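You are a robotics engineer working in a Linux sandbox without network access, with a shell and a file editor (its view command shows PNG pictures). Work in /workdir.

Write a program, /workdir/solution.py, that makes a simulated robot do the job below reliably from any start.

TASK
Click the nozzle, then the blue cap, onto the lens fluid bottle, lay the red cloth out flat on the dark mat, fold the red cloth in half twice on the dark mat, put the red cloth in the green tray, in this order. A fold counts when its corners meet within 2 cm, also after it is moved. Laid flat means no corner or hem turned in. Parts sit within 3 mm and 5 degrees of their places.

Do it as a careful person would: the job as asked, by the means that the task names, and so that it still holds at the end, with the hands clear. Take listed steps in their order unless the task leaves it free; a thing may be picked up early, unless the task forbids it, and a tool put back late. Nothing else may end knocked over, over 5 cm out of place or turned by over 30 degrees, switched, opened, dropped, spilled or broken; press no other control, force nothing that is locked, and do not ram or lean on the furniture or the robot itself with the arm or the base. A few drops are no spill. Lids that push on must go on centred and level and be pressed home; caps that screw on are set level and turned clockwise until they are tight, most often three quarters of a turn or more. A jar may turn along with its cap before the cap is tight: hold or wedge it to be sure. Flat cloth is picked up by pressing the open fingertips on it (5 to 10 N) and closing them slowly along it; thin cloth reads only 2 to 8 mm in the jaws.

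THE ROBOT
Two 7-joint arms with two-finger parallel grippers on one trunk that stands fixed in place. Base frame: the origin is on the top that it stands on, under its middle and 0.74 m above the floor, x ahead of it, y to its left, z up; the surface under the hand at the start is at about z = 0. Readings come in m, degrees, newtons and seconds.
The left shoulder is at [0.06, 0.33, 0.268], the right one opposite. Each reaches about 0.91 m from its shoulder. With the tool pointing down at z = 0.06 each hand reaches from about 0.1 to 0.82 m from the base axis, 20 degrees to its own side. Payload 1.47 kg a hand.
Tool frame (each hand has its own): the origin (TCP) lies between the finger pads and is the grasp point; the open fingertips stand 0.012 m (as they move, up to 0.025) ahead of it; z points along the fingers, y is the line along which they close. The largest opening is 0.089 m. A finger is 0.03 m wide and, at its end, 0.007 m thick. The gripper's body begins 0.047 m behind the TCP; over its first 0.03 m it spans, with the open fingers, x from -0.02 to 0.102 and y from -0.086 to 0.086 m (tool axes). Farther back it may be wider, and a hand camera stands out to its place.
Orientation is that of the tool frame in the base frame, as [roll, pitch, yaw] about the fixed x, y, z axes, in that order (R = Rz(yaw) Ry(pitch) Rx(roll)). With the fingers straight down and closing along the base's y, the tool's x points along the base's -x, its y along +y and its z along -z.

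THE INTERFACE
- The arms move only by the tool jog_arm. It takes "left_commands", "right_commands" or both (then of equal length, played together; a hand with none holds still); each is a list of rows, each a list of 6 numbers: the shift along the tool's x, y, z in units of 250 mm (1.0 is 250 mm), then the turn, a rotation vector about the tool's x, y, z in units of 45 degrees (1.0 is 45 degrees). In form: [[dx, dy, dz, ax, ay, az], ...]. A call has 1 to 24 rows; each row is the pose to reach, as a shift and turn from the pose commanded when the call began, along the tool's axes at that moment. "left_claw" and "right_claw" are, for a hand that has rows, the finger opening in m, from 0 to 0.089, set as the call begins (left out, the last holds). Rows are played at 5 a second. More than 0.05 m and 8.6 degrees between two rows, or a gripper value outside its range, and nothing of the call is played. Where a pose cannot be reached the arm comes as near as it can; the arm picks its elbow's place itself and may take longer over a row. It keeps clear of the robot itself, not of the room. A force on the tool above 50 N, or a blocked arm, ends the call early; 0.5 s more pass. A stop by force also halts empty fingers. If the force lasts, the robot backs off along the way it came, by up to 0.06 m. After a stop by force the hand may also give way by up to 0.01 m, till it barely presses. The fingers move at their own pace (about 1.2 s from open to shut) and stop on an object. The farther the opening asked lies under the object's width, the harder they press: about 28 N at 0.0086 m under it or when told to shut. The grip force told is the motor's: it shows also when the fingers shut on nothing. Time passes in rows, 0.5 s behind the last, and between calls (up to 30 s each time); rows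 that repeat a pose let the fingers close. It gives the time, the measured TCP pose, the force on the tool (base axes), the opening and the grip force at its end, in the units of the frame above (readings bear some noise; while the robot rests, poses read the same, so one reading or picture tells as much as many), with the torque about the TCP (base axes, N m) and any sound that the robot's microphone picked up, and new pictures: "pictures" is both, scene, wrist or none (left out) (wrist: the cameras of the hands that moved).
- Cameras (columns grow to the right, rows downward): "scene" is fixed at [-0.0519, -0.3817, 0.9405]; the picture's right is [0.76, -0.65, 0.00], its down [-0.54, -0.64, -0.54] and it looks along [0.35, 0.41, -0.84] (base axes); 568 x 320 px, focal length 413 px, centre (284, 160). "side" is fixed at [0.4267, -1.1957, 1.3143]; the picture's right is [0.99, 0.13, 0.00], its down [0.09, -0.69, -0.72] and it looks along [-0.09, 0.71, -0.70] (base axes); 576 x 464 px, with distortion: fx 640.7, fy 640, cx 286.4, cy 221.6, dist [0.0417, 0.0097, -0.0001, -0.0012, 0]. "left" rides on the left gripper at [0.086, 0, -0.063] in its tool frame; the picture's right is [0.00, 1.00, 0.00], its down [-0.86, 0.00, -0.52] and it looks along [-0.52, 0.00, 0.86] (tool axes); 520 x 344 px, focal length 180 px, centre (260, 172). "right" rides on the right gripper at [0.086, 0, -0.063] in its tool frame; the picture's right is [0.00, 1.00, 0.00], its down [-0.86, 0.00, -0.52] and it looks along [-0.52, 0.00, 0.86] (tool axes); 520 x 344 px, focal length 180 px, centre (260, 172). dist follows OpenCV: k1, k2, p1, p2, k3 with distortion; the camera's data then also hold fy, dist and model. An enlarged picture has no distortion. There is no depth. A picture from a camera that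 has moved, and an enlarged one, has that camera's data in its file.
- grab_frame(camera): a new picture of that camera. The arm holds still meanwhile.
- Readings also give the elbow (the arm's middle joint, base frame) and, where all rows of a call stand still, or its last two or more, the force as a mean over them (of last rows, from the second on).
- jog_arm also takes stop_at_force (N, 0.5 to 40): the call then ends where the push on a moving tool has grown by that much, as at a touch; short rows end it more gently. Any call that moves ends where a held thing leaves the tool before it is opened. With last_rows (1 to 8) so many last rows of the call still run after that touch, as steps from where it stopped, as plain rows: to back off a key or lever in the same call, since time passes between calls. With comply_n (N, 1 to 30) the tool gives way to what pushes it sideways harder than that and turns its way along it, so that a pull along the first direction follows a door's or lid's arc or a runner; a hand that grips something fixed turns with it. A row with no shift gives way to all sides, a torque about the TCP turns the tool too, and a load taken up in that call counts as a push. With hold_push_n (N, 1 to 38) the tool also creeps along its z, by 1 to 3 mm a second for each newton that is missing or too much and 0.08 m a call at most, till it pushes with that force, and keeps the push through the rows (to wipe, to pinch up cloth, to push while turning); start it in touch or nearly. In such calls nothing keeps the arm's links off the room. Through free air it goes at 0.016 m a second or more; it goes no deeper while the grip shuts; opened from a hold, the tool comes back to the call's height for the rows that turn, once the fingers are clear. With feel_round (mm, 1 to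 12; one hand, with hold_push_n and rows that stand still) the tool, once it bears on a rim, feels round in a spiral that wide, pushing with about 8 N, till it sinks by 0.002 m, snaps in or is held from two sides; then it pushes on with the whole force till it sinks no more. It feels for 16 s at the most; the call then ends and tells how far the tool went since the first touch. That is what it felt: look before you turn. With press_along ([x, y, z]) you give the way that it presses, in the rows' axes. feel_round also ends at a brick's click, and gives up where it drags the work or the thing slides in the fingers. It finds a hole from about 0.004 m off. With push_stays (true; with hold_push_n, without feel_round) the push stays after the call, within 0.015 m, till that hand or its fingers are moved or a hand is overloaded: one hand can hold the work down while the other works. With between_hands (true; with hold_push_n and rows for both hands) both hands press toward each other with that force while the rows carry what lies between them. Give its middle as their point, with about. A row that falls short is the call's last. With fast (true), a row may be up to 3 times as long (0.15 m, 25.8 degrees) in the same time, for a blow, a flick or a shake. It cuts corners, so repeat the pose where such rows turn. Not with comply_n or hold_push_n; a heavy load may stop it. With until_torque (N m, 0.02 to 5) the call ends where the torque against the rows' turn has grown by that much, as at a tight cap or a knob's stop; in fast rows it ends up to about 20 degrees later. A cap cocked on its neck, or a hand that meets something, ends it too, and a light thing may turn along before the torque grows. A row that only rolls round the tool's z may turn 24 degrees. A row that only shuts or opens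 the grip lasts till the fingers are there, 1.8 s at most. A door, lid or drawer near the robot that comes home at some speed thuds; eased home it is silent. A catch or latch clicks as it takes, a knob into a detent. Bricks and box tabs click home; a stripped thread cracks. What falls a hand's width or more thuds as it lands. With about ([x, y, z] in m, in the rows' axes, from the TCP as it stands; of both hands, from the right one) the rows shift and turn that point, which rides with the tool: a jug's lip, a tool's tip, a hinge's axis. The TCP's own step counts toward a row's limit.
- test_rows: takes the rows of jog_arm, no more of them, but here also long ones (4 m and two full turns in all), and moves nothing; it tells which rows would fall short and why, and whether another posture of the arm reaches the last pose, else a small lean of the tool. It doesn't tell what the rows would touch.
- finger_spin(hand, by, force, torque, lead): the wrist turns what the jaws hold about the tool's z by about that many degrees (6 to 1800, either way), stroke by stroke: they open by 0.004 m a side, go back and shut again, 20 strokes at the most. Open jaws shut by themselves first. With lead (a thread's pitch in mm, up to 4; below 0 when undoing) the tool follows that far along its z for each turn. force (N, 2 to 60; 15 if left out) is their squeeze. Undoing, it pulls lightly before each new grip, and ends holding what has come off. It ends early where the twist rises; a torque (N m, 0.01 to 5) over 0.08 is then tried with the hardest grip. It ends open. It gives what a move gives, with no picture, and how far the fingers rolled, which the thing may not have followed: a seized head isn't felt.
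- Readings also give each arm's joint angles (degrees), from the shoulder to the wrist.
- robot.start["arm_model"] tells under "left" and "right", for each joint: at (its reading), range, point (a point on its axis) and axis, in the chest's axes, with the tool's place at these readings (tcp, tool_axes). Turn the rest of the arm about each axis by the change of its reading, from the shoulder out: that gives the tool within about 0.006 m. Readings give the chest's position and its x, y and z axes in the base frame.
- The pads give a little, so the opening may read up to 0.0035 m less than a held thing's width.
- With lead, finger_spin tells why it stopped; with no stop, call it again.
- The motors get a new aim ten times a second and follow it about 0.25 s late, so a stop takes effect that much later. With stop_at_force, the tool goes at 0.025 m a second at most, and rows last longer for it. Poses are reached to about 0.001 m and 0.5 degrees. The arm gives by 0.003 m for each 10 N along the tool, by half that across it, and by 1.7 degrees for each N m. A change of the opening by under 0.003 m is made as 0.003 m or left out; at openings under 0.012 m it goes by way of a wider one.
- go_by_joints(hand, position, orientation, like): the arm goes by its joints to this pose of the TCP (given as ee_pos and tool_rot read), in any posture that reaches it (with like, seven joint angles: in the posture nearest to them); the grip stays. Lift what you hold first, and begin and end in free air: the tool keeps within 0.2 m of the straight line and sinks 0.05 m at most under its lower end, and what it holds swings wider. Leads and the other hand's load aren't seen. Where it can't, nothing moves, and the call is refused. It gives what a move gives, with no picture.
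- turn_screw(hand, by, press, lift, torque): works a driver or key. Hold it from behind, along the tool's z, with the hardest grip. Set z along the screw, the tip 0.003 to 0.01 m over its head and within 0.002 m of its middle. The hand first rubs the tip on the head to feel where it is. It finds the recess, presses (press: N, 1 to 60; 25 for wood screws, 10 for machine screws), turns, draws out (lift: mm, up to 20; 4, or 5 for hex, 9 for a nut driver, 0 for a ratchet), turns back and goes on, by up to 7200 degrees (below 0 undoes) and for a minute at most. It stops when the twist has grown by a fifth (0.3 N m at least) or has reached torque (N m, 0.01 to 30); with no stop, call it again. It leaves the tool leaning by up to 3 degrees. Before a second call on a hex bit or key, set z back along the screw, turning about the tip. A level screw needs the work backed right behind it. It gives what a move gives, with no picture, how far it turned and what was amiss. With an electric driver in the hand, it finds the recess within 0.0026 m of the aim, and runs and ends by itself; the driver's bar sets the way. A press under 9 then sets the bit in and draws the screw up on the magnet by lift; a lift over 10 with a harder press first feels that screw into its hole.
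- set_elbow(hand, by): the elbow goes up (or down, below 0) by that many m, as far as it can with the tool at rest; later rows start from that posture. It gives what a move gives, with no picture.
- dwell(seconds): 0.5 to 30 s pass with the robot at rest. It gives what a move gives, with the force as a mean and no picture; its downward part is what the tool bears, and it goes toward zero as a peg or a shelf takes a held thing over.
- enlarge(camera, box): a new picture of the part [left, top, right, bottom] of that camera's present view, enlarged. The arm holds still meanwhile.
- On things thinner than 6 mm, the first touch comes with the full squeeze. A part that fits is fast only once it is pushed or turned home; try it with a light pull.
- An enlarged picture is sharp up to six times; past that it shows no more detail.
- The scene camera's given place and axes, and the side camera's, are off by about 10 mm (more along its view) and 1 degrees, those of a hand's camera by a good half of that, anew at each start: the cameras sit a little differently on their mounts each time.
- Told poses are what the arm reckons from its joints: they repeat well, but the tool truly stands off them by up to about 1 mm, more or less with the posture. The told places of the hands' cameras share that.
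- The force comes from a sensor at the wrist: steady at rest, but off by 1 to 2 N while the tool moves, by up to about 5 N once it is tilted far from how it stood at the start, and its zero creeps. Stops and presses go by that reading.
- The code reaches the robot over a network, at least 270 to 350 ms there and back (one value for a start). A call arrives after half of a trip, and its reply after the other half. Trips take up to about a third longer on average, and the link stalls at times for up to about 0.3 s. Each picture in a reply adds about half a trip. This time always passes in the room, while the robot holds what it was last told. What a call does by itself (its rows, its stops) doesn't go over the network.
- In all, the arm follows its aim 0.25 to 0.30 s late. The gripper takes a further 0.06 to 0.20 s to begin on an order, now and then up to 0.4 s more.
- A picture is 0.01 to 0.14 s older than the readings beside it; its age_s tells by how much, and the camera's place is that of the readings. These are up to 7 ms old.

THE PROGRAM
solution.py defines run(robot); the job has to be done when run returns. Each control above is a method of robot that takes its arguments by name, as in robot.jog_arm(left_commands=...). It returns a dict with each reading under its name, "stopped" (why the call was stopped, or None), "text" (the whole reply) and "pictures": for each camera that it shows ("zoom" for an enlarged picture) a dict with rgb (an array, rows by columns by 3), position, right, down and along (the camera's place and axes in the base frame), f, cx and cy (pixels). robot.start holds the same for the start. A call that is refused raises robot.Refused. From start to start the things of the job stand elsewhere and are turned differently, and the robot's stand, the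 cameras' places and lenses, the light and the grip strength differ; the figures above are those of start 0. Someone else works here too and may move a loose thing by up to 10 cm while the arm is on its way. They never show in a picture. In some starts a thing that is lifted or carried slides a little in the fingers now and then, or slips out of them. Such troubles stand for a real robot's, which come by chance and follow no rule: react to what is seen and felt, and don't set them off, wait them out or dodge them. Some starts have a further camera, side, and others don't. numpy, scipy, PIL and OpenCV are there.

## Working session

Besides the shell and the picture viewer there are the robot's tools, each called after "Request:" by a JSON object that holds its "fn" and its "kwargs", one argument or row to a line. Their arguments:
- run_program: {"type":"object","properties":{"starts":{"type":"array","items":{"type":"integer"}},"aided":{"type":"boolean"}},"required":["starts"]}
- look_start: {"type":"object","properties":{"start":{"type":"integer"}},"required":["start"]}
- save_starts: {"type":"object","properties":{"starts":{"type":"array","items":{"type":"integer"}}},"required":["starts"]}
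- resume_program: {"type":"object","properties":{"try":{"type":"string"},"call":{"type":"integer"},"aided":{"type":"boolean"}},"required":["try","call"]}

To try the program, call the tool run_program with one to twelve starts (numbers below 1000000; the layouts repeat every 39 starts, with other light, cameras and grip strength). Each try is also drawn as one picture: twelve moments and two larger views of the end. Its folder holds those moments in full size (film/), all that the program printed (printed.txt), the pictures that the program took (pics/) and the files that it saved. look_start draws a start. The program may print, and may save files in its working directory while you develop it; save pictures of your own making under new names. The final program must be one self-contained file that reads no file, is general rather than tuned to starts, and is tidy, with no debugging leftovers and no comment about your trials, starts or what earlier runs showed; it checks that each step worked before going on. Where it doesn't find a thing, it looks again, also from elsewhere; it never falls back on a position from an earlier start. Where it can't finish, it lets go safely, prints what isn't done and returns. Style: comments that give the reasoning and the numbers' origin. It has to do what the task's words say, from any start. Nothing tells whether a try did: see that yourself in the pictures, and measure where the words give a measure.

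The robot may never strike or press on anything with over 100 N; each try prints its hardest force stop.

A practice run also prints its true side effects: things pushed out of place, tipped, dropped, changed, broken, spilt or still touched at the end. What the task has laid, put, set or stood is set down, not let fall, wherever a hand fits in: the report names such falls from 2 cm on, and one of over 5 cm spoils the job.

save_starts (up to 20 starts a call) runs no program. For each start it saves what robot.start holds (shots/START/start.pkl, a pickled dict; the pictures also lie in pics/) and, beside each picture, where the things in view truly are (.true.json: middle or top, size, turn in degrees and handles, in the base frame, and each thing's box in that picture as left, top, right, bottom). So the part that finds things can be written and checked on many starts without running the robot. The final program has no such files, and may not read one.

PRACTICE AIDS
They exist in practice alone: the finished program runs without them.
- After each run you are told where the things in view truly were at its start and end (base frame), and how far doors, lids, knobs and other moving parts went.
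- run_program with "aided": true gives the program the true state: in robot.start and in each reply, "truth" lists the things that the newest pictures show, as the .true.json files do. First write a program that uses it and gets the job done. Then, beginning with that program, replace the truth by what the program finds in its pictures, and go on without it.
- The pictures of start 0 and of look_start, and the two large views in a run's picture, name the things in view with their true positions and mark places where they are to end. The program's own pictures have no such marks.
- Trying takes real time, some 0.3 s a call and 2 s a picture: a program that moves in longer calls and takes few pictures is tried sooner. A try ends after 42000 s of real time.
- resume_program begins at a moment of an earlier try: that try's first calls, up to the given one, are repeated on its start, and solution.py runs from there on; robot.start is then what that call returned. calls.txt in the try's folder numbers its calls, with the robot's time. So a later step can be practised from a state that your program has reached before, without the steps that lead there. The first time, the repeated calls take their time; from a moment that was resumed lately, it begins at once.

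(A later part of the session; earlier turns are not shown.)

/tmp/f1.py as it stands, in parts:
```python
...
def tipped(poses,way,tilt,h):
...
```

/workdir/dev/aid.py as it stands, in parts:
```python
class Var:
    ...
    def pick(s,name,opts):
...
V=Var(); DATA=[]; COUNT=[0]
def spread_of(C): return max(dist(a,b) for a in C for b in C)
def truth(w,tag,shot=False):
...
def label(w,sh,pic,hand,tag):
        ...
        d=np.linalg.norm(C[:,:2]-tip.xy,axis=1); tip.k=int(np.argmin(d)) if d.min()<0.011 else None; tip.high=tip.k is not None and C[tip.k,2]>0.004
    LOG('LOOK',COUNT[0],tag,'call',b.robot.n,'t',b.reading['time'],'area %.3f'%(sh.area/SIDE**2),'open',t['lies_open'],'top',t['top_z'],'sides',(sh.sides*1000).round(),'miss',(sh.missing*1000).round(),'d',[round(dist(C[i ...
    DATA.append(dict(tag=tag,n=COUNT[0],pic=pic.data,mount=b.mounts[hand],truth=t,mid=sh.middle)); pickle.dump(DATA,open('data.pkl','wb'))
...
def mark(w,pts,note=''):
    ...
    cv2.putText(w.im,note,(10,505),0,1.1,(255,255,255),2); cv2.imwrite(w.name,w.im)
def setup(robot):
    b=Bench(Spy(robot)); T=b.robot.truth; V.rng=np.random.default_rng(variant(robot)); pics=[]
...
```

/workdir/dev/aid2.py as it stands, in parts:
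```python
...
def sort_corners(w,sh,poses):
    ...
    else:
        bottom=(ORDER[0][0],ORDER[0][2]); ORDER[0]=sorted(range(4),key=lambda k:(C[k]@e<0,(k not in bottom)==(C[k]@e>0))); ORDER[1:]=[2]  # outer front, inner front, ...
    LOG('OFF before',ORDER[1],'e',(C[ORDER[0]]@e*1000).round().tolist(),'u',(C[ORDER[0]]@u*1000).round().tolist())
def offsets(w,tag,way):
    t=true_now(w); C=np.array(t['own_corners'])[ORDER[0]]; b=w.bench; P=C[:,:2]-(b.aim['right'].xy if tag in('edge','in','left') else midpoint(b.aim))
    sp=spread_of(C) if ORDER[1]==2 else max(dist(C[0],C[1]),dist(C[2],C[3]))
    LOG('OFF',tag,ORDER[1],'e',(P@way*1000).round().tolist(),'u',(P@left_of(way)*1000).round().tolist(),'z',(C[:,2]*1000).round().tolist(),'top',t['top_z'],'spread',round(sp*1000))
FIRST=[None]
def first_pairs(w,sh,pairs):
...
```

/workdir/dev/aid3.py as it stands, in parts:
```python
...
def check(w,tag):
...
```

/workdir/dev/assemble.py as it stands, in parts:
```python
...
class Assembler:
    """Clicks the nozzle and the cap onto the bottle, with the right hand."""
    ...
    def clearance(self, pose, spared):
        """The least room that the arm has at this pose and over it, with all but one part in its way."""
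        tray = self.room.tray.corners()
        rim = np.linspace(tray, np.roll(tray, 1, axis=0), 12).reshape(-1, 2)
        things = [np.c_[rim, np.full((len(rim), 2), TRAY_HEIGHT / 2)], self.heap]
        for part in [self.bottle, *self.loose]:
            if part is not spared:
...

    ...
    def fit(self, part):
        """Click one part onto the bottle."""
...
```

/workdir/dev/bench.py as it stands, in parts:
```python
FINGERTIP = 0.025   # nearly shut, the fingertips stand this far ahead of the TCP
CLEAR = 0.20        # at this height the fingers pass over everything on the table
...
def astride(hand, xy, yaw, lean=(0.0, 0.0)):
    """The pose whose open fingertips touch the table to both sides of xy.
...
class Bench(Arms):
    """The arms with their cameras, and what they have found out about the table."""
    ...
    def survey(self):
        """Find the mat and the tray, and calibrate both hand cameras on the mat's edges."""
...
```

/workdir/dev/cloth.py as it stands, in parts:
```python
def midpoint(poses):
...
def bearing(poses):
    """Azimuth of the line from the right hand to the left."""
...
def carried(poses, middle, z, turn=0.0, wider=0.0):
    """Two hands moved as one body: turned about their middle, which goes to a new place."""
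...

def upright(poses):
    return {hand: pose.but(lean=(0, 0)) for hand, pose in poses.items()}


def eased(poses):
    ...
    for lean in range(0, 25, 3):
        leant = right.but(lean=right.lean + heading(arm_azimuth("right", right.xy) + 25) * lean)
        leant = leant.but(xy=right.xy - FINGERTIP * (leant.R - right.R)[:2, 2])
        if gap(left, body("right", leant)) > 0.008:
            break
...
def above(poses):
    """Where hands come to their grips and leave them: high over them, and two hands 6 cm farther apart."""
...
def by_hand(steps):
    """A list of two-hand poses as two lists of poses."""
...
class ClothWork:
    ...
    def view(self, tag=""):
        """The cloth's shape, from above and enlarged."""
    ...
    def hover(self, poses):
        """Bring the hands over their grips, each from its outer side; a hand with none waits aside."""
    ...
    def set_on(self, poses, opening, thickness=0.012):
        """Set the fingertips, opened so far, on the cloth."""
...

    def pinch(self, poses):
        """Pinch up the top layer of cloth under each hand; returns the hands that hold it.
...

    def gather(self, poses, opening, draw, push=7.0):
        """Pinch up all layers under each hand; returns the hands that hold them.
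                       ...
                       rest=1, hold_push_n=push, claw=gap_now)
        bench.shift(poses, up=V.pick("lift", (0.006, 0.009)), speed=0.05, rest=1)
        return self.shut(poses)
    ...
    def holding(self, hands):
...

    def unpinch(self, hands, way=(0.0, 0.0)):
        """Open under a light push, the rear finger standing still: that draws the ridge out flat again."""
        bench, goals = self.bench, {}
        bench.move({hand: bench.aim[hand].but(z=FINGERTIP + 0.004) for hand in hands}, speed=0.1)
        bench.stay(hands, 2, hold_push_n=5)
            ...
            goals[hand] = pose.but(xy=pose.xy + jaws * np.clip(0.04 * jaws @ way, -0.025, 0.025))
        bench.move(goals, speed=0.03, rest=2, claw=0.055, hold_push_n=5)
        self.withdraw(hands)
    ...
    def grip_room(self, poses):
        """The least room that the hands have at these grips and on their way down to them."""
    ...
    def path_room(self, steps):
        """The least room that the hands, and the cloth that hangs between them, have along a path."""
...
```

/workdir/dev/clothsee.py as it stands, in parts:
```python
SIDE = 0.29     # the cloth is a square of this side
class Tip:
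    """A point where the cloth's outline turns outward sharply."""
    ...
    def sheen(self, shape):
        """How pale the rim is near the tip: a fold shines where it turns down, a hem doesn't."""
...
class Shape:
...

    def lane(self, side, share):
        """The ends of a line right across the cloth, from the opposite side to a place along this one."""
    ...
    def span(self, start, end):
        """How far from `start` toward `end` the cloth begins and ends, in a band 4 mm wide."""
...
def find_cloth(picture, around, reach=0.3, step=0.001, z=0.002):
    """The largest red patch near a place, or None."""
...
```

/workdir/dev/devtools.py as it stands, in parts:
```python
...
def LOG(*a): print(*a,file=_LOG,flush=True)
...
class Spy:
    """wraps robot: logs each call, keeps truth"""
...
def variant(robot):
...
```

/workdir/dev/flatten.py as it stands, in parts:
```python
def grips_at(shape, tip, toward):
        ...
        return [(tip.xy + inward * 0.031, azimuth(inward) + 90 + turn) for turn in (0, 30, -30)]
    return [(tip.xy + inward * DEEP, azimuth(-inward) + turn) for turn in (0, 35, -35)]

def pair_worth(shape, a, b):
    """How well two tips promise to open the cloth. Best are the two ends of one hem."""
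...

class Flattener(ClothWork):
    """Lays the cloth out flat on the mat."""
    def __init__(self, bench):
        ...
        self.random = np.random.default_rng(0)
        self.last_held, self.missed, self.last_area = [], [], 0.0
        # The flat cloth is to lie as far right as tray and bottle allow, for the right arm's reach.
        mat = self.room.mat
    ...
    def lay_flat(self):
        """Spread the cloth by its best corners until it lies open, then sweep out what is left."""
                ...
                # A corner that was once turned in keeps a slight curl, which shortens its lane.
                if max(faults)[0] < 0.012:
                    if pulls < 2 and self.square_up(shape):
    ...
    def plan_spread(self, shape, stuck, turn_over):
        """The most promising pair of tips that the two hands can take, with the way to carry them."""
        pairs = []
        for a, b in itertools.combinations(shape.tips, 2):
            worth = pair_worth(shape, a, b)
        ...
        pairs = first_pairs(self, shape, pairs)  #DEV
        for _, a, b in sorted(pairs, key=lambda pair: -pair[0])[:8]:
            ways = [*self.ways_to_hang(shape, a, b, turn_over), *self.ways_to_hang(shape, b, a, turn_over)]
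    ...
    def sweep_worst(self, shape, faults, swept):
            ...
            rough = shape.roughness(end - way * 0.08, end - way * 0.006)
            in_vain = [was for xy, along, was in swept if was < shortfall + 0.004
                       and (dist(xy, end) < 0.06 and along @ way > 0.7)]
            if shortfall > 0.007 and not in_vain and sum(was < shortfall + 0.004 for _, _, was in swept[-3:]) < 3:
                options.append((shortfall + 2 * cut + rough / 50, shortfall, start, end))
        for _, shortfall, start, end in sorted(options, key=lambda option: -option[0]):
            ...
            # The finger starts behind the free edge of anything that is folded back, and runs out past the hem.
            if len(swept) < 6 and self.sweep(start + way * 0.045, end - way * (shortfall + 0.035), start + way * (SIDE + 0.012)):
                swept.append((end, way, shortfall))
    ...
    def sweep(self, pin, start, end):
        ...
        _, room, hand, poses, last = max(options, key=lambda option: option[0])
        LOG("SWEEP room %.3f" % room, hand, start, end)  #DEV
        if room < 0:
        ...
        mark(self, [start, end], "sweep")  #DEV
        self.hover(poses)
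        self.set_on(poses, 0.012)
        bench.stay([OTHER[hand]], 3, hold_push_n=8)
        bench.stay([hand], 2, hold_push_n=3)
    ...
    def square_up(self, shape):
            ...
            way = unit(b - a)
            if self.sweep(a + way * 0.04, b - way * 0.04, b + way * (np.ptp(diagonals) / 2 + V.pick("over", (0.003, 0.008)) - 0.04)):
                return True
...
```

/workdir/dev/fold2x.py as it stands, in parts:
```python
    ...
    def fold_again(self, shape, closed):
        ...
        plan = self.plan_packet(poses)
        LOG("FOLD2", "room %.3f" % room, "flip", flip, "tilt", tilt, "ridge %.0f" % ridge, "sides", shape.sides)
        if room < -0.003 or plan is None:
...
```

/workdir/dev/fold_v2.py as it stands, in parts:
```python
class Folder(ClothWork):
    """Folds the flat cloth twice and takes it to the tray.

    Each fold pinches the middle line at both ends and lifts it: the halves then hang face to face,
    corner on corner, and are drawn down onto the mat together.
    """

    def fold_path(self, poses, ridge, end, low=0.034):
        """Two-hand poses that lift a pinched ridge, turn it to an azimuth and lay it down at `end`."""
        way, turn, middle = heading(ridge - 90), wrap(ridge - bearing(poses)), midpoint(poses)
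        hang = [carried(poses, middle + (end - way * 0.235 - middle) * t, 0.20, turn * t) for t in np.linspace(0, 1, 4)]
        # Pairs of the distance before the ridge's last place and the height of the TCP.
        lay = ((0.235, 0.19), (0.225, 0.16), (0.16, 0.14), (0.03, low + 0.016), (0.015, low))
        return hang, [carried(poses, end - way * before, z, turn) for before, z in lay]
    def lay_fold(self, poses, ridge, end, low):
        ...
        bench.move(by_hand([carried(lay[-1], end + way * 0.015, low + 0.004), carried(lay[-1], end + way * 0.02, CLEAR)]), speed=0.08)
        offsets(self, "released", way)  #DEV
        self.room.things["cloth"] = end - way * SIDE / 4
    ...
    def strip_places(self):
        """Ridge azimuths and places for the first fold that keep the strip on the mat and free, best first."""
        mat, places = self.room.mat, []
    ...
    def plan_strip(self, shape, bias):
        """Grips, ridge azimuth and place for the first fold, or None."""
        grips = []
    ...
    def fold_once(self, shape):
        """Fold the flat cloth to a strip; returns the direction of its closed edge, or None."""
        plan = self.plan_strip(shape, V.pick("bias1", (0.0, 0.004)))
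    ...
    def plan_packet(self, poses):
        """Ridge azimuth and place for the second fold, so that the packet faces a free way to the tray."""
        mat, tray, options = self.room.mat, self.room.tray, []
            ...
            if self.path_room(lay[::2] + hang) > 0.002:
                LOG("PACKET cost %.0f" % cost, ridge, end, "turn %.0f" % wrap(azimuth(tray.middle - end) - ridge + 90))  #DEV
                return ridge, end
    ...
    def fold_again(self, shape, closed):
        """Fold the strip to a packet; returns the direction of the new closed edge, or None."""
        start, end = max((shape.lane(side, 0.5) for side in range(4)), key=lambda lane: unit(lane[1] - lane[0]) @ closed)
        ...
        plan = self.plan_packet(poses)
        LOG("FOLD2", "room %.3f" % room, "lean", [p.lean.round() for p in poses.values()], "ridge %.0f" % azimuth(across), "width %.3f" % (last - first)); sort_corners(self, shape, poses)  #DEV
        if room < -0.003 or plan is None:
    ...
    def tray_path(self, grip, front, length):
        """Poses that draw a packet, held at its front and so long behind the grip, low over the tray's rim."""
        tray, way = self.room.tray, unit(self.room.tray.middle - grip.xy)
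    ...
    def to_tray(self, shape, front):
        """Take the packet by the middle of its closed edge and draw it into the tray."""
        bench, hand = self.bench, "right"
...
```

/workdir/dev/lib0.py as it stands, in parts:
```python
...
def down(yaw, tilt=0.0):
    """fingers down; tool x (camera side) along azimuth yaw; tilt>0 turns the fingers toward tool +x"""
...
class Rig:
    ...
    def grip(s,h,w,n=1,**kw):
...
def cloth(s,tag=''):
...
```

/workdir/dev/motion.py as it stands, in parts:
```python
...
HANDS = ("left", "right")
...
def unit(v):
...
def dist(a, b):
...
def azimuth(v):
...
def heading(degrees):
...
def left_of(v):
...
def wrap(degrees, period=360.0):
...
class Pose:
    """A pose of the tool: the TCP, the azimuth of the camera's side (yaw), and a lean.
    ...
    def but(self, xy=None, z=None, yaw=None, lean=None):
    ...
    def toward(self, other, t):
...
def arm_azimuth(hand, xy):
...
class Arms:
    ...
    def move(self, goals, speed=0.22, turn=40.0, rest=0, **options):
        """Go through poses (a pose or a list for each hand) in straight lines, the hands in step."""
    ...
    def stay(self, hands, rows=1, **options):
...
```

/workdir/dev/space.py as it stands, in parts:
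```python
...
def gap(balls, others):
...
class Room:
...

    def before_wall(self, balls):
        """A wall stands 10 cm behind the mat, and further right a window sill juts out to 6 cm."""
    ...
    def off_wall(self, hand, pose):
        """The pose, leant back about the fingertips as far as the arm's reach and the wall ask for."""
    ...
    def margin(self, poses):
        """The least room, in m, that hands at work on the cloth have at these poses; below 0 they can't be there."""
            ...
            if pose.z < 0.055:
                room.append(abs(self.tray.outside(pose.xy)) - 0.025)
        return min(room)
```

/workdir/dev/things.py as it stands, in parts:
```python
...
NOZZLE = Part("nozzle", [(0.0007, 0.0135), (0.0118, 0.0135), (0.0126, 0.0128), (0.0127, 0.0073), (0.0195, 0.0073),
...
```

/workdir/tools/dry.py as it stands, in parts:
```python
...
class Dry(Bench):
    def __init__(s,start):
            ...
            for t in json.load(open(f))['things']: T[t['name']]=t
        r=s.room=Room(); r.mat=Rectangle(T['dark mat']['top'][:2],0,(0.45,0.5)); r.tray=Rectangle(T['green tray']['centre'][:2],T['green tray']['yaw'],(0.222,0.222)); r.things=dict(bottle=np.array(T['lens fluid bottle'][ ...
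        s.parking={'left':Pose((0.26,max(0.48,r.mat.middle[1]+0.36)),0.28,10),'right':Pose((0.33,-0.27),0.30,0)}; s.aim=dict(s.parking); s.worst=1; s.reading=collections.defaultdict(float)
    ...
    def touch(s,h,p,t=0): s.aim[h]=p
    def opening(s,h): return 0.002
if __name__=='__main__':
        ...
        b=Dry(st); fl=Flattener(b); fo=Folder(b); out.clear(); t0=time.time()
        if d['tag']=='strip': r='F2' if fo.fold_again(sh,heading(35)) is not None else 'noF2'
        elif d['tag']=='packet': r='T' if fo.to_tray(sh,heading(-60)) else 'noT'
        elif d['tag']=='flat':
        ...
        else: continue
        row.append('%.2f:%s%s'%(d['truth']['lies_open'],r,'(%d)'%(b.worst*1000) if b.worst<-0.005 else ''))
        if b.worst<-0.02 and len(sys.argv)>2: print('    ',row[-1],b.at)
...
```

```bash
cd /workdir && cat > /tmp/h2.py <<'E'
import sys,time; sys.path.insert(0,'/workdir/tools')
from common import *
g=load('motion','vision','space','clothsee'); globals().update(g)
def run_of(sh,tip,way):
    n=len(sh.line); pts=sh.line[(tip.index+way*np.arange(150))%n]-tip.xy
    for k in range(10,150):
        if np.abs(pts[:k]@left_of(unit(pts[k]))).max()>0.008: break
    return np.linalg.norm(pts[k])
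R=[]
for f in sorted(glob.glob('/workdir/runs/03[34]*/data.pkl'))+sorted(glob.glob('/workdir/runs/02[23]*/data.pkl')):
  for i,d in enumerate(pickle.load(open(f,'rb'))):
    if 'mid' not in d or d['tag']!='flat' or d['truth']['lies_open']>0.88: continue
    sh=find_cloth(Picture(d['pic'],d['mount']),d['mid'],0.26); C=np.array(d['truth']['own_corners'])
    for t in sh.tips:
        q=np.linalg.norm(C[:,:2]-t.xy,axis=1); R.append((q.min()<0.011,t.angle,t.sheen(sh),run_of(sh,t,1),run_of(sh,t,-1),t.chance,i==0,len(f)*1000+hash(f)%997+i*1e6,sh.area/SIDE**2))
np.save('/tmp/tips.npy',np.array(R,float))
E
python3 /tmp/h2.py; cat > /tmp/h3.py <<'E'
import numpy as np
from scipy import optimize
R=np.load('/tmp/tips.npy'); y=R[:,0]; print(len(R),y.mean())
lo=np.minimum(R[:,3],R[:,4]); hi=np.maximum(R[:,3],R[:,4])
F={'base':[np.minimum(abs(R[:,1]-90),40),np.log(R[:,2]+.005)]}
F['lo']=F['base']+[np.minimum(lo,.12)]; F['hi']=F['base']+[np.minimum(hi,.16)]; F['both']=F['lo']+[np.minimum(hi,.16)]; F['sum']=F['base']+[np.minimum(lo,.15)+np.minimum(hi,.15)]
for k,f in F.items():
    X=np.c_[np.ones(len(y)),np.array(f).T]
    L=lambda w:np.mean(np.logaddexp(0,X@w)-y*(X@w)); r=optimize.minimize(L,np.zeros(X.shape[1])); p=1/(1+np.exp(-X@r.x))
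    top=[(y[R[:,7]==u][np.argmax(p[R[:,7]==u])],R[R[:,7]==u][0,6]) for u in np.unique(R[:,7])]; top=np.array(top)
    print(k,round(r.fun,3),r.x.round(3),'top first',top[top[:,1]==1,0].mean().round(2),'top other',top[top[:,1]==0,0].mean().round(2))
E
python3 /tmp/h3.py
```

```text
2400 0.41833333333333333
base 0.552 [-1.904 -0.042 -0.877] top first 0.92 top other 0.86
lo 0.551 [-1.691 -0.045 -0.896 -3.128] top first 0.92 top other 0.87
hi 0.549 [-1.473 -0.043 -0.916 -4.342] top first 0.92 top other 0.86
both 0.549 [-1.496 -0.042 -0.914  0.967 -4.774] top first 0.92 top other 0.85
sum 0.55 [-1.566 -0.045 -0.909 -1.994] top first 0.92 top other 0.87
```

```bash
cd /workdir && for s in 0 4 7 9 11 14 16 19 22 26; do echo "== $s"; grep -E "^(LOOK|FAULTS|SKEW)" runs/034_start$s/log.txt | sed -E 's/LOOK ([0-9]+) (\w+) call.* area ([0-9.]+) open ([0-9.]+) top ([0-9.]+) sides .* miss (\[[^]]*\]) d (\[[^]]*\]).*/\n\1 a\3 o\4 top\5 m\6 d\7/' | tr '\n' ' ' | sed 's/  \([0-9]* a\)/\n\1/g' | grep FAULTS | sed 's/FAULTS//; s/\. */ /g; s/, /,/g' | head -4; done
```

```text
== 0
8 a0 873 o0 84 top0 02 m[ 4 5 10 7 ] d[193,265,256,289,392,313]  [(15,0,0 98),(58,1,0 02),(34,1,0 5),(25,1,0 98),(15,2,0 02),(25,3,0 02),(34,3,0 5),(58,3,0 98)]
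== 4
4 a0 999 o0 94 top0 011 m[1 5 5 5 ] d[284,293,289,283,416,396]  []
5 a1 015 o0 97 top0 01 m[3 1 4 4 ] d[292,297,287,284,417,403]  []
6 a1 014 o0 97 top0 01 m[6 1 1 2 ] d[293,294,280,291,415,404]  [(8,1,0 98),(8,3,0 02)]
7 a1 025 o0 98 top0 007 m[ 6 0 -1 3 ] d[291,292,291,292,416,409]  [] SKEW [0 4169 0 409 ]
== 7
3 a0 999 o0 95 top0 014 m[ 6 6 5 -4 ] d[284,279,296,285,407,402]  [(11,1,0 02),(11,3,0 98)]
4 a1 016 o0 97 top0 013 m[ 7 5 1 -4 ] d[288,288,294,289,410,410]  [] SKEW [0 4161 0 408 ]
5 a1 024 o0 97 top0 011 m[ 6 4 1 -2 ] d[291,286,295,292,414,410]  [] SKEW [0 4148 0 4127]
== 9
3 a0 975 o0 94 top0 011 m[14 4 7 5 ] d[269,274,290,283,412,375]  [(23,0,0 02),(17,1,0 02),(9,1,0 5),(10,1,0 98),(23,2,0 98),(10,3,0 02),(9,3,0 5),(17,3,0 98)]
4 a0 988 o0 96 top0 008 m[9 3 5 3 ] d[281,275,289,283,414,383]  [(11,1,0 02),(9,1,0 98),(9,3,0 02),(11,3,0 98)]
5 a0 980 o0 95 top0 007 m[10 -1 5 5 ] d[282,273,286,287,416,380]  [(12,0,0 02),(10,1,0 02),(12,2,0 98),(10,3,0 98)]
6 a0 988 o0 95 top0 007 m[10 -2 6 4 ] d[285,274,287,285,416,383]  [(8,0,0 02),(10,1,0 02),(8,2,0 98),(10,3,0 98)]
== 11
3 a1 009 o0 96 top0 009 m[5 4 3 4 ] d[282,285,295,289,405,408]  []
4 a1 013 o0 97 top0 009 m[5 3 2 3 ] d[293,283,294,287,412,407]  [] SKEW [0 4109 0 4124]
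== 14
3 a0 985 o0 94 top0 011 m[ 5 6 3 -1 ] d[281,277,296,284,406,399]  [(13,1,0 02),(13,3,0 98)]
4 a0 996 o0 95 top0 011 m[ 5 1 1 -0 ] d[281,289,294,285,413,400]  [] SKEW [0 4037 0 4104]
5 a1 009 o0 96 top0 011 m[ 5 1 2 -2 ] d[283,288,296,291,414,405]  [] SKEW [0 4095 0 4097]
9 a0 912 o0 88 top0 021 m[ 2 9 14 6 ] d[291,283,263,221,404,337]  [(21,0,0 98),(21,1,0 5),(86,1,0 98),(21,2,0 02),(86,3,0 02),(21,3,0 5)]
== 16
4 a0 976 o0 93 top0 015 m[ 6 4 -1 3 ] d[279,282,275,289,402,394]  [(9,1,0 02),(14,1,0 5),(11,1,0 98),(11,3,0 02),(14,3,0 5),(9,3,0 98)]
5 a0 991 o0 94 top0 011 m[ 4 9 -1 5 ] d[282,279,282,287,397,402]  [(10,0,0 98),(10,2,0 02)]
6 a0 990 o0 95 top0 013 m[5 8 1 3 ] d[287,288,272,288,404,399]  [(8,1,0 5),(14,1,0 98),(14,3,0 02),(8,3,0 5)]
7 a1 007 o0 96 top0 008 m[4 7 2 4 ] d[285,286,291,286,410,402]  [] SKEW [0 4125 0 4085]
== 19
5 a0 980 o0 95 top0 012 m[23 3 5 5 ] d[282,284,274,253,396,375]  [(25,0,0 02),(39,1,0 02),(11,1,0 5),(25,2,0 98),(11,3,0 5),(39,3,0 98)]
6 a0 991 o0 95 top0 009 m[16 4 6 5 ] d[282,288,275,262,397,386]  [(18,0,0 02),(21,1,0 02),(8,1,0 5),(18,2,0 98),(8,3,0 5),(21,3,0 98)]
7 a0 992 o0 95 top0 009 m[18 -2 5 5 ] d[277,291,275,267,405,379]  [(22,0,0 02),(14,1,0 02),(22,2,0 98),(14,3,0 98)]
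8 a0 992 o0 95 top0 01 m[20 -0 5 6 ] d[274,291,274,267,405,376]  [(25,0,0 02),(10,0,0 98),(14,1,0 02),(10,2,0 02),(25,2,0 98),(14,3,0 98)]
== 22
3 a1 002 o0 96 top0 013 m[24 2 2 1 ] d[259,255,298,293,409,370]  [(41,0,0 02),(26,1,0 02),(41,2,0 98),(26,3,0 98)]
4 a1 012 o0 98 top0 007 m[21 2 -0 -0 ] d[265,262,296,287,411,372]  [(24,0,0 02),(24,1,0 02),(24,2,0 98),(24,3,0 98)]
5 a1 012 o0 96 top0 008 m[20 3 0 -0 ] d[268,261,295,288,412,373]  [(23,0,0 02),(23,1,0 02),(23,2,0 98),(23,3,0 98)]
6 a1 003 o0 94 top0 007 m[20 4 0 0 ] d[265,260,295,288,410,372]  [(21,0,0 02),(23,1,0 02),(21,2,0 98),(23,3,0 98)]
== 26
3 a0 973 o0 93 top0 01 m[4 3 4 2 ] d[280,283,291,284,412,393]  [(11,0,0 02),(8,1,0 5),(11,2,0 98),(8,3,0 5)]
4 a0 990 o0 95 top0 01 m[5 1 4 4 ] d[292,278,288,288,413,397]  [(11,1,0 02),(11,3,0 98)]
5 a0 984 o0 95 top0 008 m[11 -1 3 3 ] d[293,278,284,289,415,394]  [(20,0,0 02),(10,1,0 02),(20,2,0 98),(10,3,0 98)]
6 a0 990 o0 95 top0 008 m[ 4 -2 4 3 ] d[297,283,286,288,415,401]  [] SKEW [0 4001 0 4114]
```

```bash
cd /workdir && python3 - <<'E'
s=open('dev/space.py').read()
s=s.replace('''    def before_wall(self, balls):''','''    def rim(self):
        """Balls that cover the tray's rim."""
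        corners = self.tray.corners()
        points = np.linspace(corners, np.roll(corners, 1, axis=0), 12).reshape(-1, 2)
        return np.c_[points, np.full((len(points), 2), TRAY_HEIGHT / 2)]

    def before_wall(self, balls):''')
s=s.replace('''                room.append(abs(self.tray.outside(pose.xy)) - 0.025)
''','''                room += [abs(self.tray.outside(pose.xy)) - 0.025, gap(balls[hand][1:9], self.rim())]
''')
open('dev/space.py','w').write(s)
s=open('dev/assemble.py').read()
s=s.replace('''        tray = self.room.tray.corners()
        rim = np.linspace(tray, np.roll(tray, 1, axis=0), 12).reshape(-1, 2)
        things = [np.c_[rim, np.full((len(rim), 2), TRAY_HEIGHT / 2)], self.heap]
''','''        things = [self.room.rim(), self.heap]
''')
open('dev/assemble.py','w').write(s)

s=open('dev/clothsee.py').read()
s=s.replace('''    def lane(self, side, share):''','''    def follow(self, tip, way):
        """Indices of the outline's points from a tip on, counterclockwise (way 1) or clockwise (-1)."""
        return (tip.index + way * np.arange(150)) % len(self.line)

    def straight_run(self, tip, way):
        """How far from a tip the outline stays within 8 mm of a straight line."""
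        points = self.line[self.follow(tip, way)] - tip.xy
        bent = (k for k in range(10, 150) if np.abs(points[:k] @ left_of(unit(points[k]))).max() > 0.008)
        return float(np.linalg.norm(points[next(bent, -1)]))

    def lane(self, side, share):''')
open('dev/clothsee.py','w').write(s)

s=open('dev/cloth.py').read()
s=s.replace('''def upright(poses):''','''def tipped(pose, lean, height):
    """The hand leant further about its fingertips, which go to this height."""
    leant = pose.but(lean=pose.lean + lean)
    p = np.array([*(pose.p + FINGERTIP * pose.R[:, 2])[:2], height]) - FINGERTIP * leant.R[:, 2]
    return leant.but(xy=p, z=p[2])


def upright(poses):''')
s=s.replace('''        leant = right.but(lean=right.lean + heading(arm_azimuth("right", right.xy) + 25) * lean)
        leant = leant.but(xy=right.xy - FINGERTIP * (leant.R - right.R)[:2, 2])
''','''        leant = tipped(right, heading(arm_azimuth("right", right.xy) + 25) * lean, right.z + FINGERTIP * right.R[2, 2])
''')
a=s.index('    def pinch(self'); b=s.index('    def gather(')
s=s[:a]+'''    def nip(self, poses, opening, push, rows):
        """Set the open fingertips on the cloth, press for so many rows, and shut them; returns the hands that hold it."""
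        self.set_on(poses, opening)
        if rows:
            self.bench.stay(poses, rows, hold_push_n=push)
        self.bench.stay(poses, 2, hold_push_n=push, claw=0.0055)
        return self.shut(poses)

    def pinch(self, poses):
        """Pinch up the top layer of cloth under each hand; returns the hands that hold it.

        Shut before the push has built up, the fingers take only the top layer. A hand that gets
        nothing tries once more: wider, firmer and a little farther in.
        """
        self.hover(poses)
        held = self.nip(poses, 0.045, 6, 0)
        empty = {hand: pose.but(xy=pose.xy + 0.007 * unit(self.room.things["cloth"] - pose.xy))
                 for hand, pose in poses.items() if hand not in held}
        if empty:
            self.nip(empty, 0.06, 9, 2)
        return self.holding(poses)

'''+s[b:]
s=s.replace('''    def gather(self, poses, opening, draw, push=7.0):''','''    def gather(self, poses, opening, draw, push=7.0, thickness=0.012):''')
s=s.replace('''        self.hover(poses)
        self.set_on(poses, opening)
        bench.stay(poses, 3, hold_push_n=push)''','''        self.hover(poses)
        self.set_on(poses, opening, thickness)
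        bench.stay(poses, 3, hold_push_n=push)''')
s=s.replace('up=V.pick("lift", (0.006, 0.009))','up=0.006')
s=s.replace('''    def unpinch(self, hands, way=(0.0, 0.0)):''','''    def unpinch(self, hands, way=(0.0, 0.0), over=0.004, opening=0.055):''')
s=s.replace("but(z=FINGERTIP + 0.004) for hand in hands}, speed=0.1)","but(z=FINGERTIP + over) for hand in hands}, speed=0.1)")
s=s.replace("claw=0.055, hold_push_n=5)","claw=opening, hold_push_n=5)")
open('dev/cloth.py','w').write(s)

s=open('dev/flatten.py').read()
s=s.replace("inward * DEEP","inward * 0.045")
s=s.replace('''class Flattener(ClothWork):''','''def hem_pairs(shape, corner):
    """(worth, corner, point) for points part of the way along a corner's two hems.

    Hung from such a pair, the cloth lets the corner's other hem fall straight, which brings out the next corner.
    """
    for way, length in itertools.product((1, -1), (0.17, 0.2, 0.145)):
        along = shape.follow(corner, way)
        beyond = along[np.linalg.norm(shape.line[along] - corner.xy, axis=1) > length]
        if len(beyond):
            point = Tip(shape, beyond[0])
            point.angle, point.chance = 180, 0.0
            point.k = "h"  #DEV
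            # Of a heap, hardly any other tip is what it seems.
            yield 2 * corner.chance + 8 * min(shape.straight_run(corner, way), 0.15) - 3 * abs(length - 0.17) \\
                + (0.7 if shape.area < 0.4 * SIDE ** 2 else -0.4), corner, point


class Flattener(ClothWork):''')
a=s.index('        pairs = []\n'); b=s.index('        for _, a, b in sorted(pairs')
s=s[:a]+'''        offers = [(pair_worth(shape, a, b), a, b) for a, b in itertools.combinations(shape.tips, 2)]
        offers += [pair for tip in shape.tips if tip.chance > 0.4 and not turn_over for pair in hem_pairs(shape, tip)]
        pairs = []
        for worth, a, b in offers:
            # The same two tips again would only bring the same result.
            again = sum(min(dist(xy, a.xy), dist(xy, b.xy)) < 0.07 for xy in self.last_held) == 2
            missed = sum(min(dist(xy, a.xy), dist(xy, b.xy)) < 0.05 for xy in self.missed)
            if dist(a.xy, b.xy) > 0.12 and worth > 0:
                pairs.append((worth + self.chanciness * self.random.random() - 2.0 * (again and stuck) - missed, a, b))
        self.chanciness = min(self.chanciness + 0.1, 0.5)
'''+s[b:]
s=s.replace("key=lambda pair: -pair[0])[:8]:","key=lambda pair: -pair[0])[:12]:")
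s=s.replace("        self.last_held, self.missed, self.last_area = [], [], 0.0\n","        self.last_held, self.missed, self.last_area, self.chanciness = [], [], 0.0, 0.0\n")
s=s.replace("if max(faults)[0] < 0.012:","if max(faults)[0] < 0.014:")
s=s.replace('''            in_vain = [was for xy, along, was in swept if was < shortfall + 0.004
                       and (dist(xy, end) < 0.06 and along @ way > 0.7)]
            if shortfall > 0.007 and not in_vain and sum(was < shortfall + 0.004 for _, _, was in swept[-3:]) < 3:
''','''            in_vain = [was for xy, along, was in swept if was < shortfall + 0.004
                       and dist(xy, end) < 0.06 and (along @ way > 0.7 or shortfall > 0.014)]
            if shortfall > 0.008 and not in_vain and sum(was < shortfall + 0.004 for _, _, was in swept[-2:]) < 2:
''')
s=s.replace("if len(swept) < 6 and","if len(swept) < 5 and")
s=s.replace('V.pick("over", (0.003, 0.008))','0.006')
open('dev/flatten.py','w').write(s)
E
cat > dev/fold.py <<'E'


class Folder(ClothWork):
    """Folds the flat cloth twice and takes it to the tray.

    Each fold pinches the middle line at both ends and lifts it: the halves then hang face to face,
    corner on corner, and are drawn down onto the mat together.
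    """

    def fold_path(self, poses, ridge, end, thickness, tilt):
        """Two-hand poses that lift a pinched ridge, turn it to an azimuth and lay it down at `end`.

        Where the layers bend out of the jaws, the upper ones take the shorter way and so stick out
        behind. The fingers are therefore tipped back at the end, which lessens that bend.
        """
        way, turn, middle = heading(ridge - 90), wrap(ridge - bearing(poses)), midpoint(poses)
        hang = [carried(poses, middle + (end - way * 0.235 - middle) * t, 0.20, turn * t) for t in np.linspace(0, 1, 4)]
        # The fingertips' distance before the ridge's last place, their height and their share of the tilt.
        lay = ((0.235, 0.165, 0), (0.225, 0.135, 0), (0.16, 0.115, 0), (0.065, thickness + 0.03, 1), (0.022, thickness + 0.003, 1))
        return hang, [{hand: tipped(pose, -way * tilt * share, height)
                       for hand, pose in carried(poses, end - way * before, 0, turn).items()} for before, height, share in lay]

    def lay_fold(self, poses, ridge, end, thickness, tilt):
        bench, way = self.bench, heading(ridge - 90)
        hang, lay = self.fold_path(poses, ridge, end, thickness, tilt)
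        bench.move(by_hand(hang + lay[:1]), speed=0.1, turn=25, rest=3)
        offsets(self, "hung", way)  #DEV
        bench.move(by_hand(lay[1:]), speed=0.12, turn=30, rest=1)
        offsets(self, "laid", way)  #DEV
        # Going on a little with the jaws ajar, the rear finger brushes the ridge down.
        bench.stay(HANDS, 2, claw=0.022)
        brush = {hand: pose.but(xy=pose.xy + way * 0.033, z=pose.z + 0.004) for hand, pose in lay[-1].items()}
        bench.move(by_hand([brush, carried(brush, midpoint(brush), 0.09)]), speed=0.08)
        bench.move(above(carried(hang[-1], midpoint(brush), CLEAR)))
        offsets(self, "released", way)  #DEV
        self.room.things["cloth"] = end - way * SIDE / 4
        return way

    def strip_places(self):
        """Ridge azimuths and places for the first fold that keep the strip on the mat and free, best first."""
        mat, places = self.room.mat, []
        # The strip is left aslant, so that for the second fold the hands stand side by side.
        for ridge in (105, 115, 125, 133):
            for middle in mat.middle + np.mgrid[-0.04:0.09:0.02, -0.09:0.08:0.02].reshape(2, -1).T:
                strip = Rectangle(middle, ridge, (SIDE, SIDE / 2))
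                rim = np.linspace(strip.corners(), np.roll(strip.corners(), 1, axis=0), 6)
                if mat.outside(rim).max() < -0.015 and self.room.tray.outside(rim).min() > 0.025 \
                        and strip.outside(self.room.things["bottle"]) > 0.06:
                    places.append((dist(middle, (0.41, 0.14)) + abs(ridge - 125) / 300, ridge, middle))
        return [(ridge, middle + heading(ridge - 90) * SIDE / 4) for _, ridge, middle in sorted(places, key=lambda p: p[0])]

    def plan_strip(self, shape):
        """Grips, ridge azimuth and place for the first fold, or None."""
        grips = []
        for side in range(4):
            start, end = shape.lane(side, 0.5)
            across = unit(end - start)
            first, last = shape.span(start, end)
            ends = [start + across * run for run in (last - 0.015, first + 0.015)]
            for flips in ((0, 180), (180, 180), (0, 0), (180, 0)):
                poses = {hand: astride(hand, xy, azimuth(across) + flip) for hand, xy, flip in zip(HANDS, ends, flips)}
                if abs(wrap(azimuth(across) - 115)) < 70 and self.grip_room(poses) > 0.002:
                    grips.append(poses)
        for ridge, end in self.strip_places():
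            for poses in sorted(grips, key=lambda poses: abs(wrap(bearing(poses) - ridge))):
                hang, lay = self.fold_path(poses, ridge, end, 0.006, 0)
                if self.path_room([lay[-1], lay[0], lay[2], hang[0]]) > 0.004:
                    return poses, ridge, end
        return None

    def fold_once(self, shape):
        """Fold the flat cloth to a strip; returns the direction of its closed edge, or None."""
        plan = self.plan_strip(shape)
        if plan is None:
            return None
        poses, ridge, end = plan
        LOG("FOLD1", ridge, end, round(bearing(poses))); sort_corners(self, shape, poses)  #DEV
        mark(self, [p.xy for p in poses.values()], "fold1")  #DEV
        self.hover(poses)
        if len(self.nip(poses, 0.05, 6, 3)) < 2:
            self.unpinch(HANDS)
            return None
        self.bench.move(carried(poses, midpoint(poses), 0.10), speed=0.1, rest=1)
        return self.lay_fold(carried(poses, midpoint(poses), 0.10, wider=0.003), ridge, end, 0.006, 0)

    def plan_packet(self, poses, tilt):
        """Ridge azimuth and place for the second fold, so that the packet faces a free way to the tray."""
        mat, tray, options = self.room.mat, self.room.tray, []
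        for ridge in range(-10, 50, 5):
            way = heading(ridge - 90)
            for middle in mat.middle + np.mgrid[-0.10:0.14:0.03, -0.15:0.12:0.03].reshape(2, -1).T:
                packet = Rectangle(middle, ridge, (SIDE / 2, SIDE / 2))
                end, course = middle + way * SIDE / 4, azimuth(tray.middle - middle)
                route = np.linspace(middle - way * 0.12, tray.middle, 12)
                if mat.outside(packet.corners()).max() > -0.015 or tray.outside(end) < 0.09 or mat.outside(route[0]) > 0:
                    continue
                near = np.linalg.norm(route - self.room.things["bottle"], axis=1).min()
                cost = abs(wrap(course - azimuth(way))) + 0.5 * abs(wrap(course - tray.yaw, 90)) \
                    + 40 * dist(middle, tray.middle) + 2000 * max(0, 0.14 - near) + 1.3 * max(0, 25 - ridge)
                options.append((cost, ridge, end))
        for cost, ridge, end in sorted(options, key=lambda option: option[0]):
            hang, lay = self.fold_path(poses, ridge, end, 0.012, tilt)
            brush = {hand: pose.but(xy=pose.xy + heading(ridge - 90) * 0.033) for hand, pose in lay[-1].items()}
            if all(self.path_room([step]) > 0.002 for step in [brush] + lay[::-1] + hang):
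                LOG("PACKET cost %.0f" % cost, ridge, end, "turn %.0f" % wrap(azimuth(tray.middle - end) - ridge + 90), "tilt", tilt)  #DEV
                return ridge, end, 0.012, tilt
        return None

    def fold_again(self, shape, closed):
        """Fold the strip to a packet; returns the direction of the new closed edge, or None."""
        start, end = max((shape.lane(side, 0.5) for side in range(4)), key=lambda lane: unit(lane[1] - lane[0]) @ closed)
        across = unit(end - start)
        first, last = shape.span(start, end)
        options = []
        for lean, flip in np.ndindex(6, 2):
            # The hands stand only 0.11 m apart, so they lean away from each other.
            poses = {"left": astride("left", start + across * (last - 0.015), azimuth(across), -across * (4 + 4 * lean)),
                     "right": astride("right", start + across * (first + 0.016), azimuth(across) + 180 * flip, across * (1 + lean))}
            room = self.grip_room(poses)
            options.append((min(room, 0.008) - lean / 1000 + flip / 2000, room, poses))
        _, room, poses = max(options, key=lambda option: option[0])
        plan = next(filter(None, (self.plan_packet(poses, tilt) for tilt in (V.pick("tilt", (25, 42)), 15, 0))), None)
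        LOG("FOLD2", "room %.3f" % room, "lean", [p.lean.round() for p in poses.values()], "ridge %.0f" % azimuth(across), "width %.3f" % (last - first)); sort_corners(self, shape, poses)  #DEV
        if room < -0.003 or plan is None:
            return None
        mark(self, [p.xy for p in poses.values()], "fold2")  #DEV
        self.gather(poses, *V.pick("grip2", ((0.069, 0.038), (0.074, 0.043))))
        # Two nested ridges read about 3.6 mm; one alone reads 2 mm, and a stiff piece wedged across the jaws 10 mm.
        if not all(0.0026 <= self.bench.opening(hand) < 0.006 for hand in HANDS):
            self.unpinch(HANDS, over=0.006, opening=0.066)
            return None
        self.bench.move(carried(poses, midpoint(poses), 0.085), speed=0.08, rest=1)
        offsets(self, "tent", -left_of(across))  #DEV
        return self.lay_fold(poses, *plan)

    def tray_path(self, grip, front, length, goal=None):
        """Poses that draw a packet, held at its front and so long behind the grip, low over the tray's rim."""
        tray, way = self.room.tray, unit(self.room.tray.middle - grip.xy)
        turn, path = wrap(azimuth(way) - azimuth(front)), []
        if goal:  #DEV
            return [grip.but(xy=grip.xy + front * run, z=z) for run, z in ((0.02, 0.06), (0.05, 0.09), (goal - 0.02, 0.06), (goal, 0.045))], front  #DEV
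        for xy in np.linspace(grip.xy, tray.middle + way * (length / 2 - 0.008), 16)[1:]:
            # Lower than 0.08 m the packet snags on the rim and takes the light tray along.
            run, coming = dist(xy, grip.xy), (xy - tray.middle) @ way < 0
            z = min(0.05 + run * 0.6, np.interp(tray.outside(xy), (-0.1, -0.04), (0.05, 0.10)) if coming else 0.05)
            path.append(self.room.off_wall("right", Pose(xy, z, grip.yaw + turn * (1 - np.exp(-run / 0.1)))))
        return path[:-1] + [path[-1].but(z=0.045)], way

    def to_tray(self, shape, front, how, goal=None):
        """Take the packet by the middle of its closed edge and draw it into the tray."""
        bench, hand = self.bench, "right"
        side = max(range(4), key=lambda side: unit(np.diff(shape.lane(side, 0.5), axis=0)[0]) @ front)
        back, edge = shape.lane(side, 0.5 if how == "V" else 0.6 if how[1] == "c" else 0.4)
        front = unit(edge - back)
        first, last = shape.span(back, edge)
        opening, options = 0.045, []
        for turn in (90, -90) if how == "V" else (0, 180):
            if how == "V":
                pose = astride(hand, back + front * (last - 0.0165), azimuth(front) + turn, -front * 6)
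                shut = pose.but(xy=pose.xy - front * (opening - 0.0055) / 2)
            else:
                pose = shut = astride(hand, back + front * (last - 0.014), azimuth(front) + turn)
            path, way = self.tray_path(shut, front, (shut.xy - back) @ front - first, goal)
            options.append((min(self.room.margin({hand: step}) for step in [pose] + path), pose, shut, path, way))
        room, pose, shut, path, way = max(options, key=lambda option: option[0])
        mark(self, [pose.xy], "carry " + how); LOG("CARRY", how, goal, "room %.3f" % room)  #DEV
        if room < -0.005:
            return False
        offsets(self, "c0", front)  #DEV
        if how == "V":
            self.hover({hand: pose})
            self.set_on({hand: pose}, opening, 0.018)
            bench.stay([hand], 3, hold_push_n=7)
            for share in (0.25, 0.5, 0.75, 1.0):
                bench.move({hand: pose.toward(shut, share).but(z=bench.aim[hand].z)},
                           rest=1, hold_push_n=7, claw=opening - share * (opening - 0.0055))
            held = self.shut([hand])
        else:
            held = self.gather({hand: pose}, 0.069, 0.038, 7.0, 0.018)
        if not held:
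            self.unpinch([hand])
            return False
        offsets(self, "c1", front)  #DEV
        bench.move({hand: path}, speed=0.06, rest=1)
        offsets(self, "c2", way)  #DEV
        if how == "V":
            bench.stay([hand], 2, claw=0.022)
            clear = path[-1].but(xy=path[-1].xy + way * 0.015, z=0.05)
            bench.move({hand: [self.room.off_wall(hand, step) for step in (clear, clear.but(z=CLEAR))]}, speed=0.1)
        else:
            self.unpinch([hand], over=0.009 if goal else 0.013, opening=0.066)
        offsets(self, "c3", way)  #DEV
        self.room.things["cloth"] = path[-1].xy - way * 0.06
        return True
E
python3 - <<'E'
s=open('/workdir/dev/aid2.py').read()
s=s[:s.index('FIRST=[None]')]
s=s.replace("tag in('edge','in','left')","tag[0]=='c'").replace(".round().tolist()",".round().astype(int).tolist()")
open('/workdir/dev/aid2.py','w').write(s)
s=open('/workdir/dev/aid.py').read()
s=s[:s.index('def setup(robot)')]+'''def setup(robot,assemble=True):
    b=Bench(Spy(robot)); V.rng=np.random.default_rng(variant(robot)); b.survey(); r=b.room; T=b.robot.truth
    pickle.dump((b.mounts,r.mat.middle,r.mat.yaw,r.mat.size),open('calib.pkl','wb'))
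    if assemble:
        a=Assembler(b)
        for part in (NOZZLE,CAP): a.fit(part); check(a,'DONE')
        LOG('STAGE assembled',b.reading['time'])
    else: r.things['bottle']=np.array(T['lens fluid bottle']['centre'][:2])
    r.things['cloth']=r.mat.middle+(-0.1,-0.45); return b
'''
s=s.replace("[(tp.k,round(tp.angle)) for tp in sh.tips])","[(tp.k,round(tp.angle)) for tp in sh.tips],'box',(Rectangle.around(sh.line).size*1000).round(),'tray',b.robot.truth['green tray']['centre'][:2])")
open('/workdir/dev/aid.py','w').write(s)
E
cat > dev/r8.py <<'E'
def run(robot):
    out=[]
    try:
        b=setup(robot); fl=Flattener(b); fo=Folder(b); LOG('PLACE',fl.place)
        for cycle in range(CYCLES):
            if time.time()-_T0>LIMIT: break
            n0=COUNT[0]; sh=fl.lay_flat(); LOG('STAGE flat',COUNT[0]-n0); out.append('flat%d'%(COUNT[0]-n0))
            closed=fo.fold_once(sh)
            if closed is None: LOG('STAGE fold1 none'); out.append('none1'); continue
            for k in range(3):
                sh=fo.view(tag='strip'); LOG('STAGE fold1'); front=None
                if not (0.115<sh.sides.min() and np.sort(sh.sides)[1]<0.17 and np.sort(sh.sides)[2]>0.26): out.append('badstrip'); break
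                front=fo.fold_again(sh,closed)
                if front is not None: break
                LOG('STAGE fold2 none'); out.append('none2')
            if front is None: continue
            sh=fo.view(tag='packet'); LOG('STAGE fold2 spread %.0f'%(1000*spread_of(sh.C))); out.append('P%.0f'%(1000*spread_of(sh.C)))
            if sh.sides.max()>0.19: continue
            for goal in (0.085,None):
                if goal and b.room.tray.outside(sh.middle+front*(0.075+goal))<0.05: continue
                how=V.pick('how',('V','Sc','So','Sc','So')); ok=fo.to_tray(sh,front,how,goal)
                sh=fo.view(tag='moved' if goal else 'tray'); LOG('STAGE',how,ok,'spread %.0f'%(1000*spread_of(sh.C))); out.append(how+'%.0f'%(1000*spread_of(sh.C)))
            T=b.robot.truth['green tray']; b.room.tray=Rectangle(T['centre'][:2],T['yaw'],(0.222,0.222))
    except (Failed,robot.Refused) as e: LOG('EXC',repr(e)[:300]); out.append('EXC')
    except Exception: LOG('EXC',traceback.format_exc()); out.append('BUG')
    print(*out)
CYCLES=3; LIMIT=1100; ROUNDS=11
E
./build.sh motion vision space clothsee things bench assemble cloth flatten fold devtools aid aid2 aid3 r8 && python3 - <<'E'
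s=open('/workdir/tools/dry.py').read()
s=s.replace("fo.to_tray(sh,heading(-60))","fo.to_tray(sh,heading(-60),'Sc')").replace("(0.45,0.5)","(0.44,0.49)").replace("return 0.002","return 0.003").replace("if d['tag']=='strip': r='F2' if fo.fold_again(sh,heading(35)) is not None else 'noF2'","if d['tag']=='strip': r='F2'+[l for l in out if l.startswith('PACKET')][0][6:] if fo.fold_again(sh,heading(35)) is not None else 'noF2'")
s=s.replace("row.append('%.2f:%s%s'%(d['truth']['lies_open'],r,","row.append('%.2f:%s%s%s'%(d['truth']['lies_open'],r,'{%d}'%(time.time()-t0) if time.time()-t0>4 else '',")
open('/workdir/tools/dry.py','w').write(s)
E
time python3 tools/dry.py 034
```

```text
0 0.31:p3h(-9) 0.35:pN0 0.47:p30 0.77:p30 0.77:p30 0.93:p23 0.94:p23 0.84:sw 0.87:p32
11 0.31:p3h 0.59:p32 0.96:F1 0.97:F1 0.46:F2 cost 33 25 [0.4256 0.2843] turn -4 tilt 42 0.24:T
12 0.30:p3h 0.35:fetch 0.22:p2h 0.27:p0N 0.40:p10 0.43:p10 0.48:p03 0.81:sw 0.83:sw
14 0.31:p3h 0.52:p32 0.94:sw 0.95:sw 0.96:F1 0.50:p1h 0.72:p12 0.88:sw 0.90:sw 0.90:sw 0.90:sw 0.92:sw 0.91:sw 0.91:sw
16 0.33:p3h 0.60:p32 0.84:p30 0.93:sw 0.94:sw 0.95:sw 0.96:F1(-19) 0.53:F2 cost 20 25 [0.3956 0.1943] turn 2 tilt 42 0.28:T
19 0.31:p3h 0.45:p31 0.47:p12 0.71:p32 0.95:sw 0.95:sw 0.95:sw 0.95:sw 0.96:sw
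2 0.29:p3h 0.59:p0N 0.72:pN0 0.87:sw 0.89:sw 0.91:sw 0.16:fetch 0.30:p0h 0.30:p2h
22 0.28:p3h(-10) 0.63:p32 0.96:sw 0.98:sw 0.96:sw 0.94:sw 0.95:sw 0.82:sw 0.83:sw
26 0.31:p3h 0.42:p32 0.93:sw 0.95:sw 0.95:sw 0.95:sw 0.96:F1 0.52:F2 cost 19 25 [0.4556 0.0243] turn -3 tilt 25 0.29:T
4 0.28:p3h 0.31:p2h(-10) 0.70:p12 0.94:sw 0.97:sw 0.97:sw 0.98:sw 0.99:F1 0.51:F2 cost 29 25 [0.4256 0.1143] turn -5 tilt 25 0.27:T
7 0.31:p3h 0.58:p32 0.95:sw 0.97:sw 0.97:F1(-22) 0.51:F2 cost 38 25 [0.3756 0.1143] turn -1 tilt 25 0.29:T
9 0.32:p3h 0.57:p32 0.94:sw 0.96:sw 0.95:sw 0.95:sw 0.96:sw 0.96:sw 0.99:sw
real	0m30.124s
user	0m30.180s
sys	0m0.497s
```

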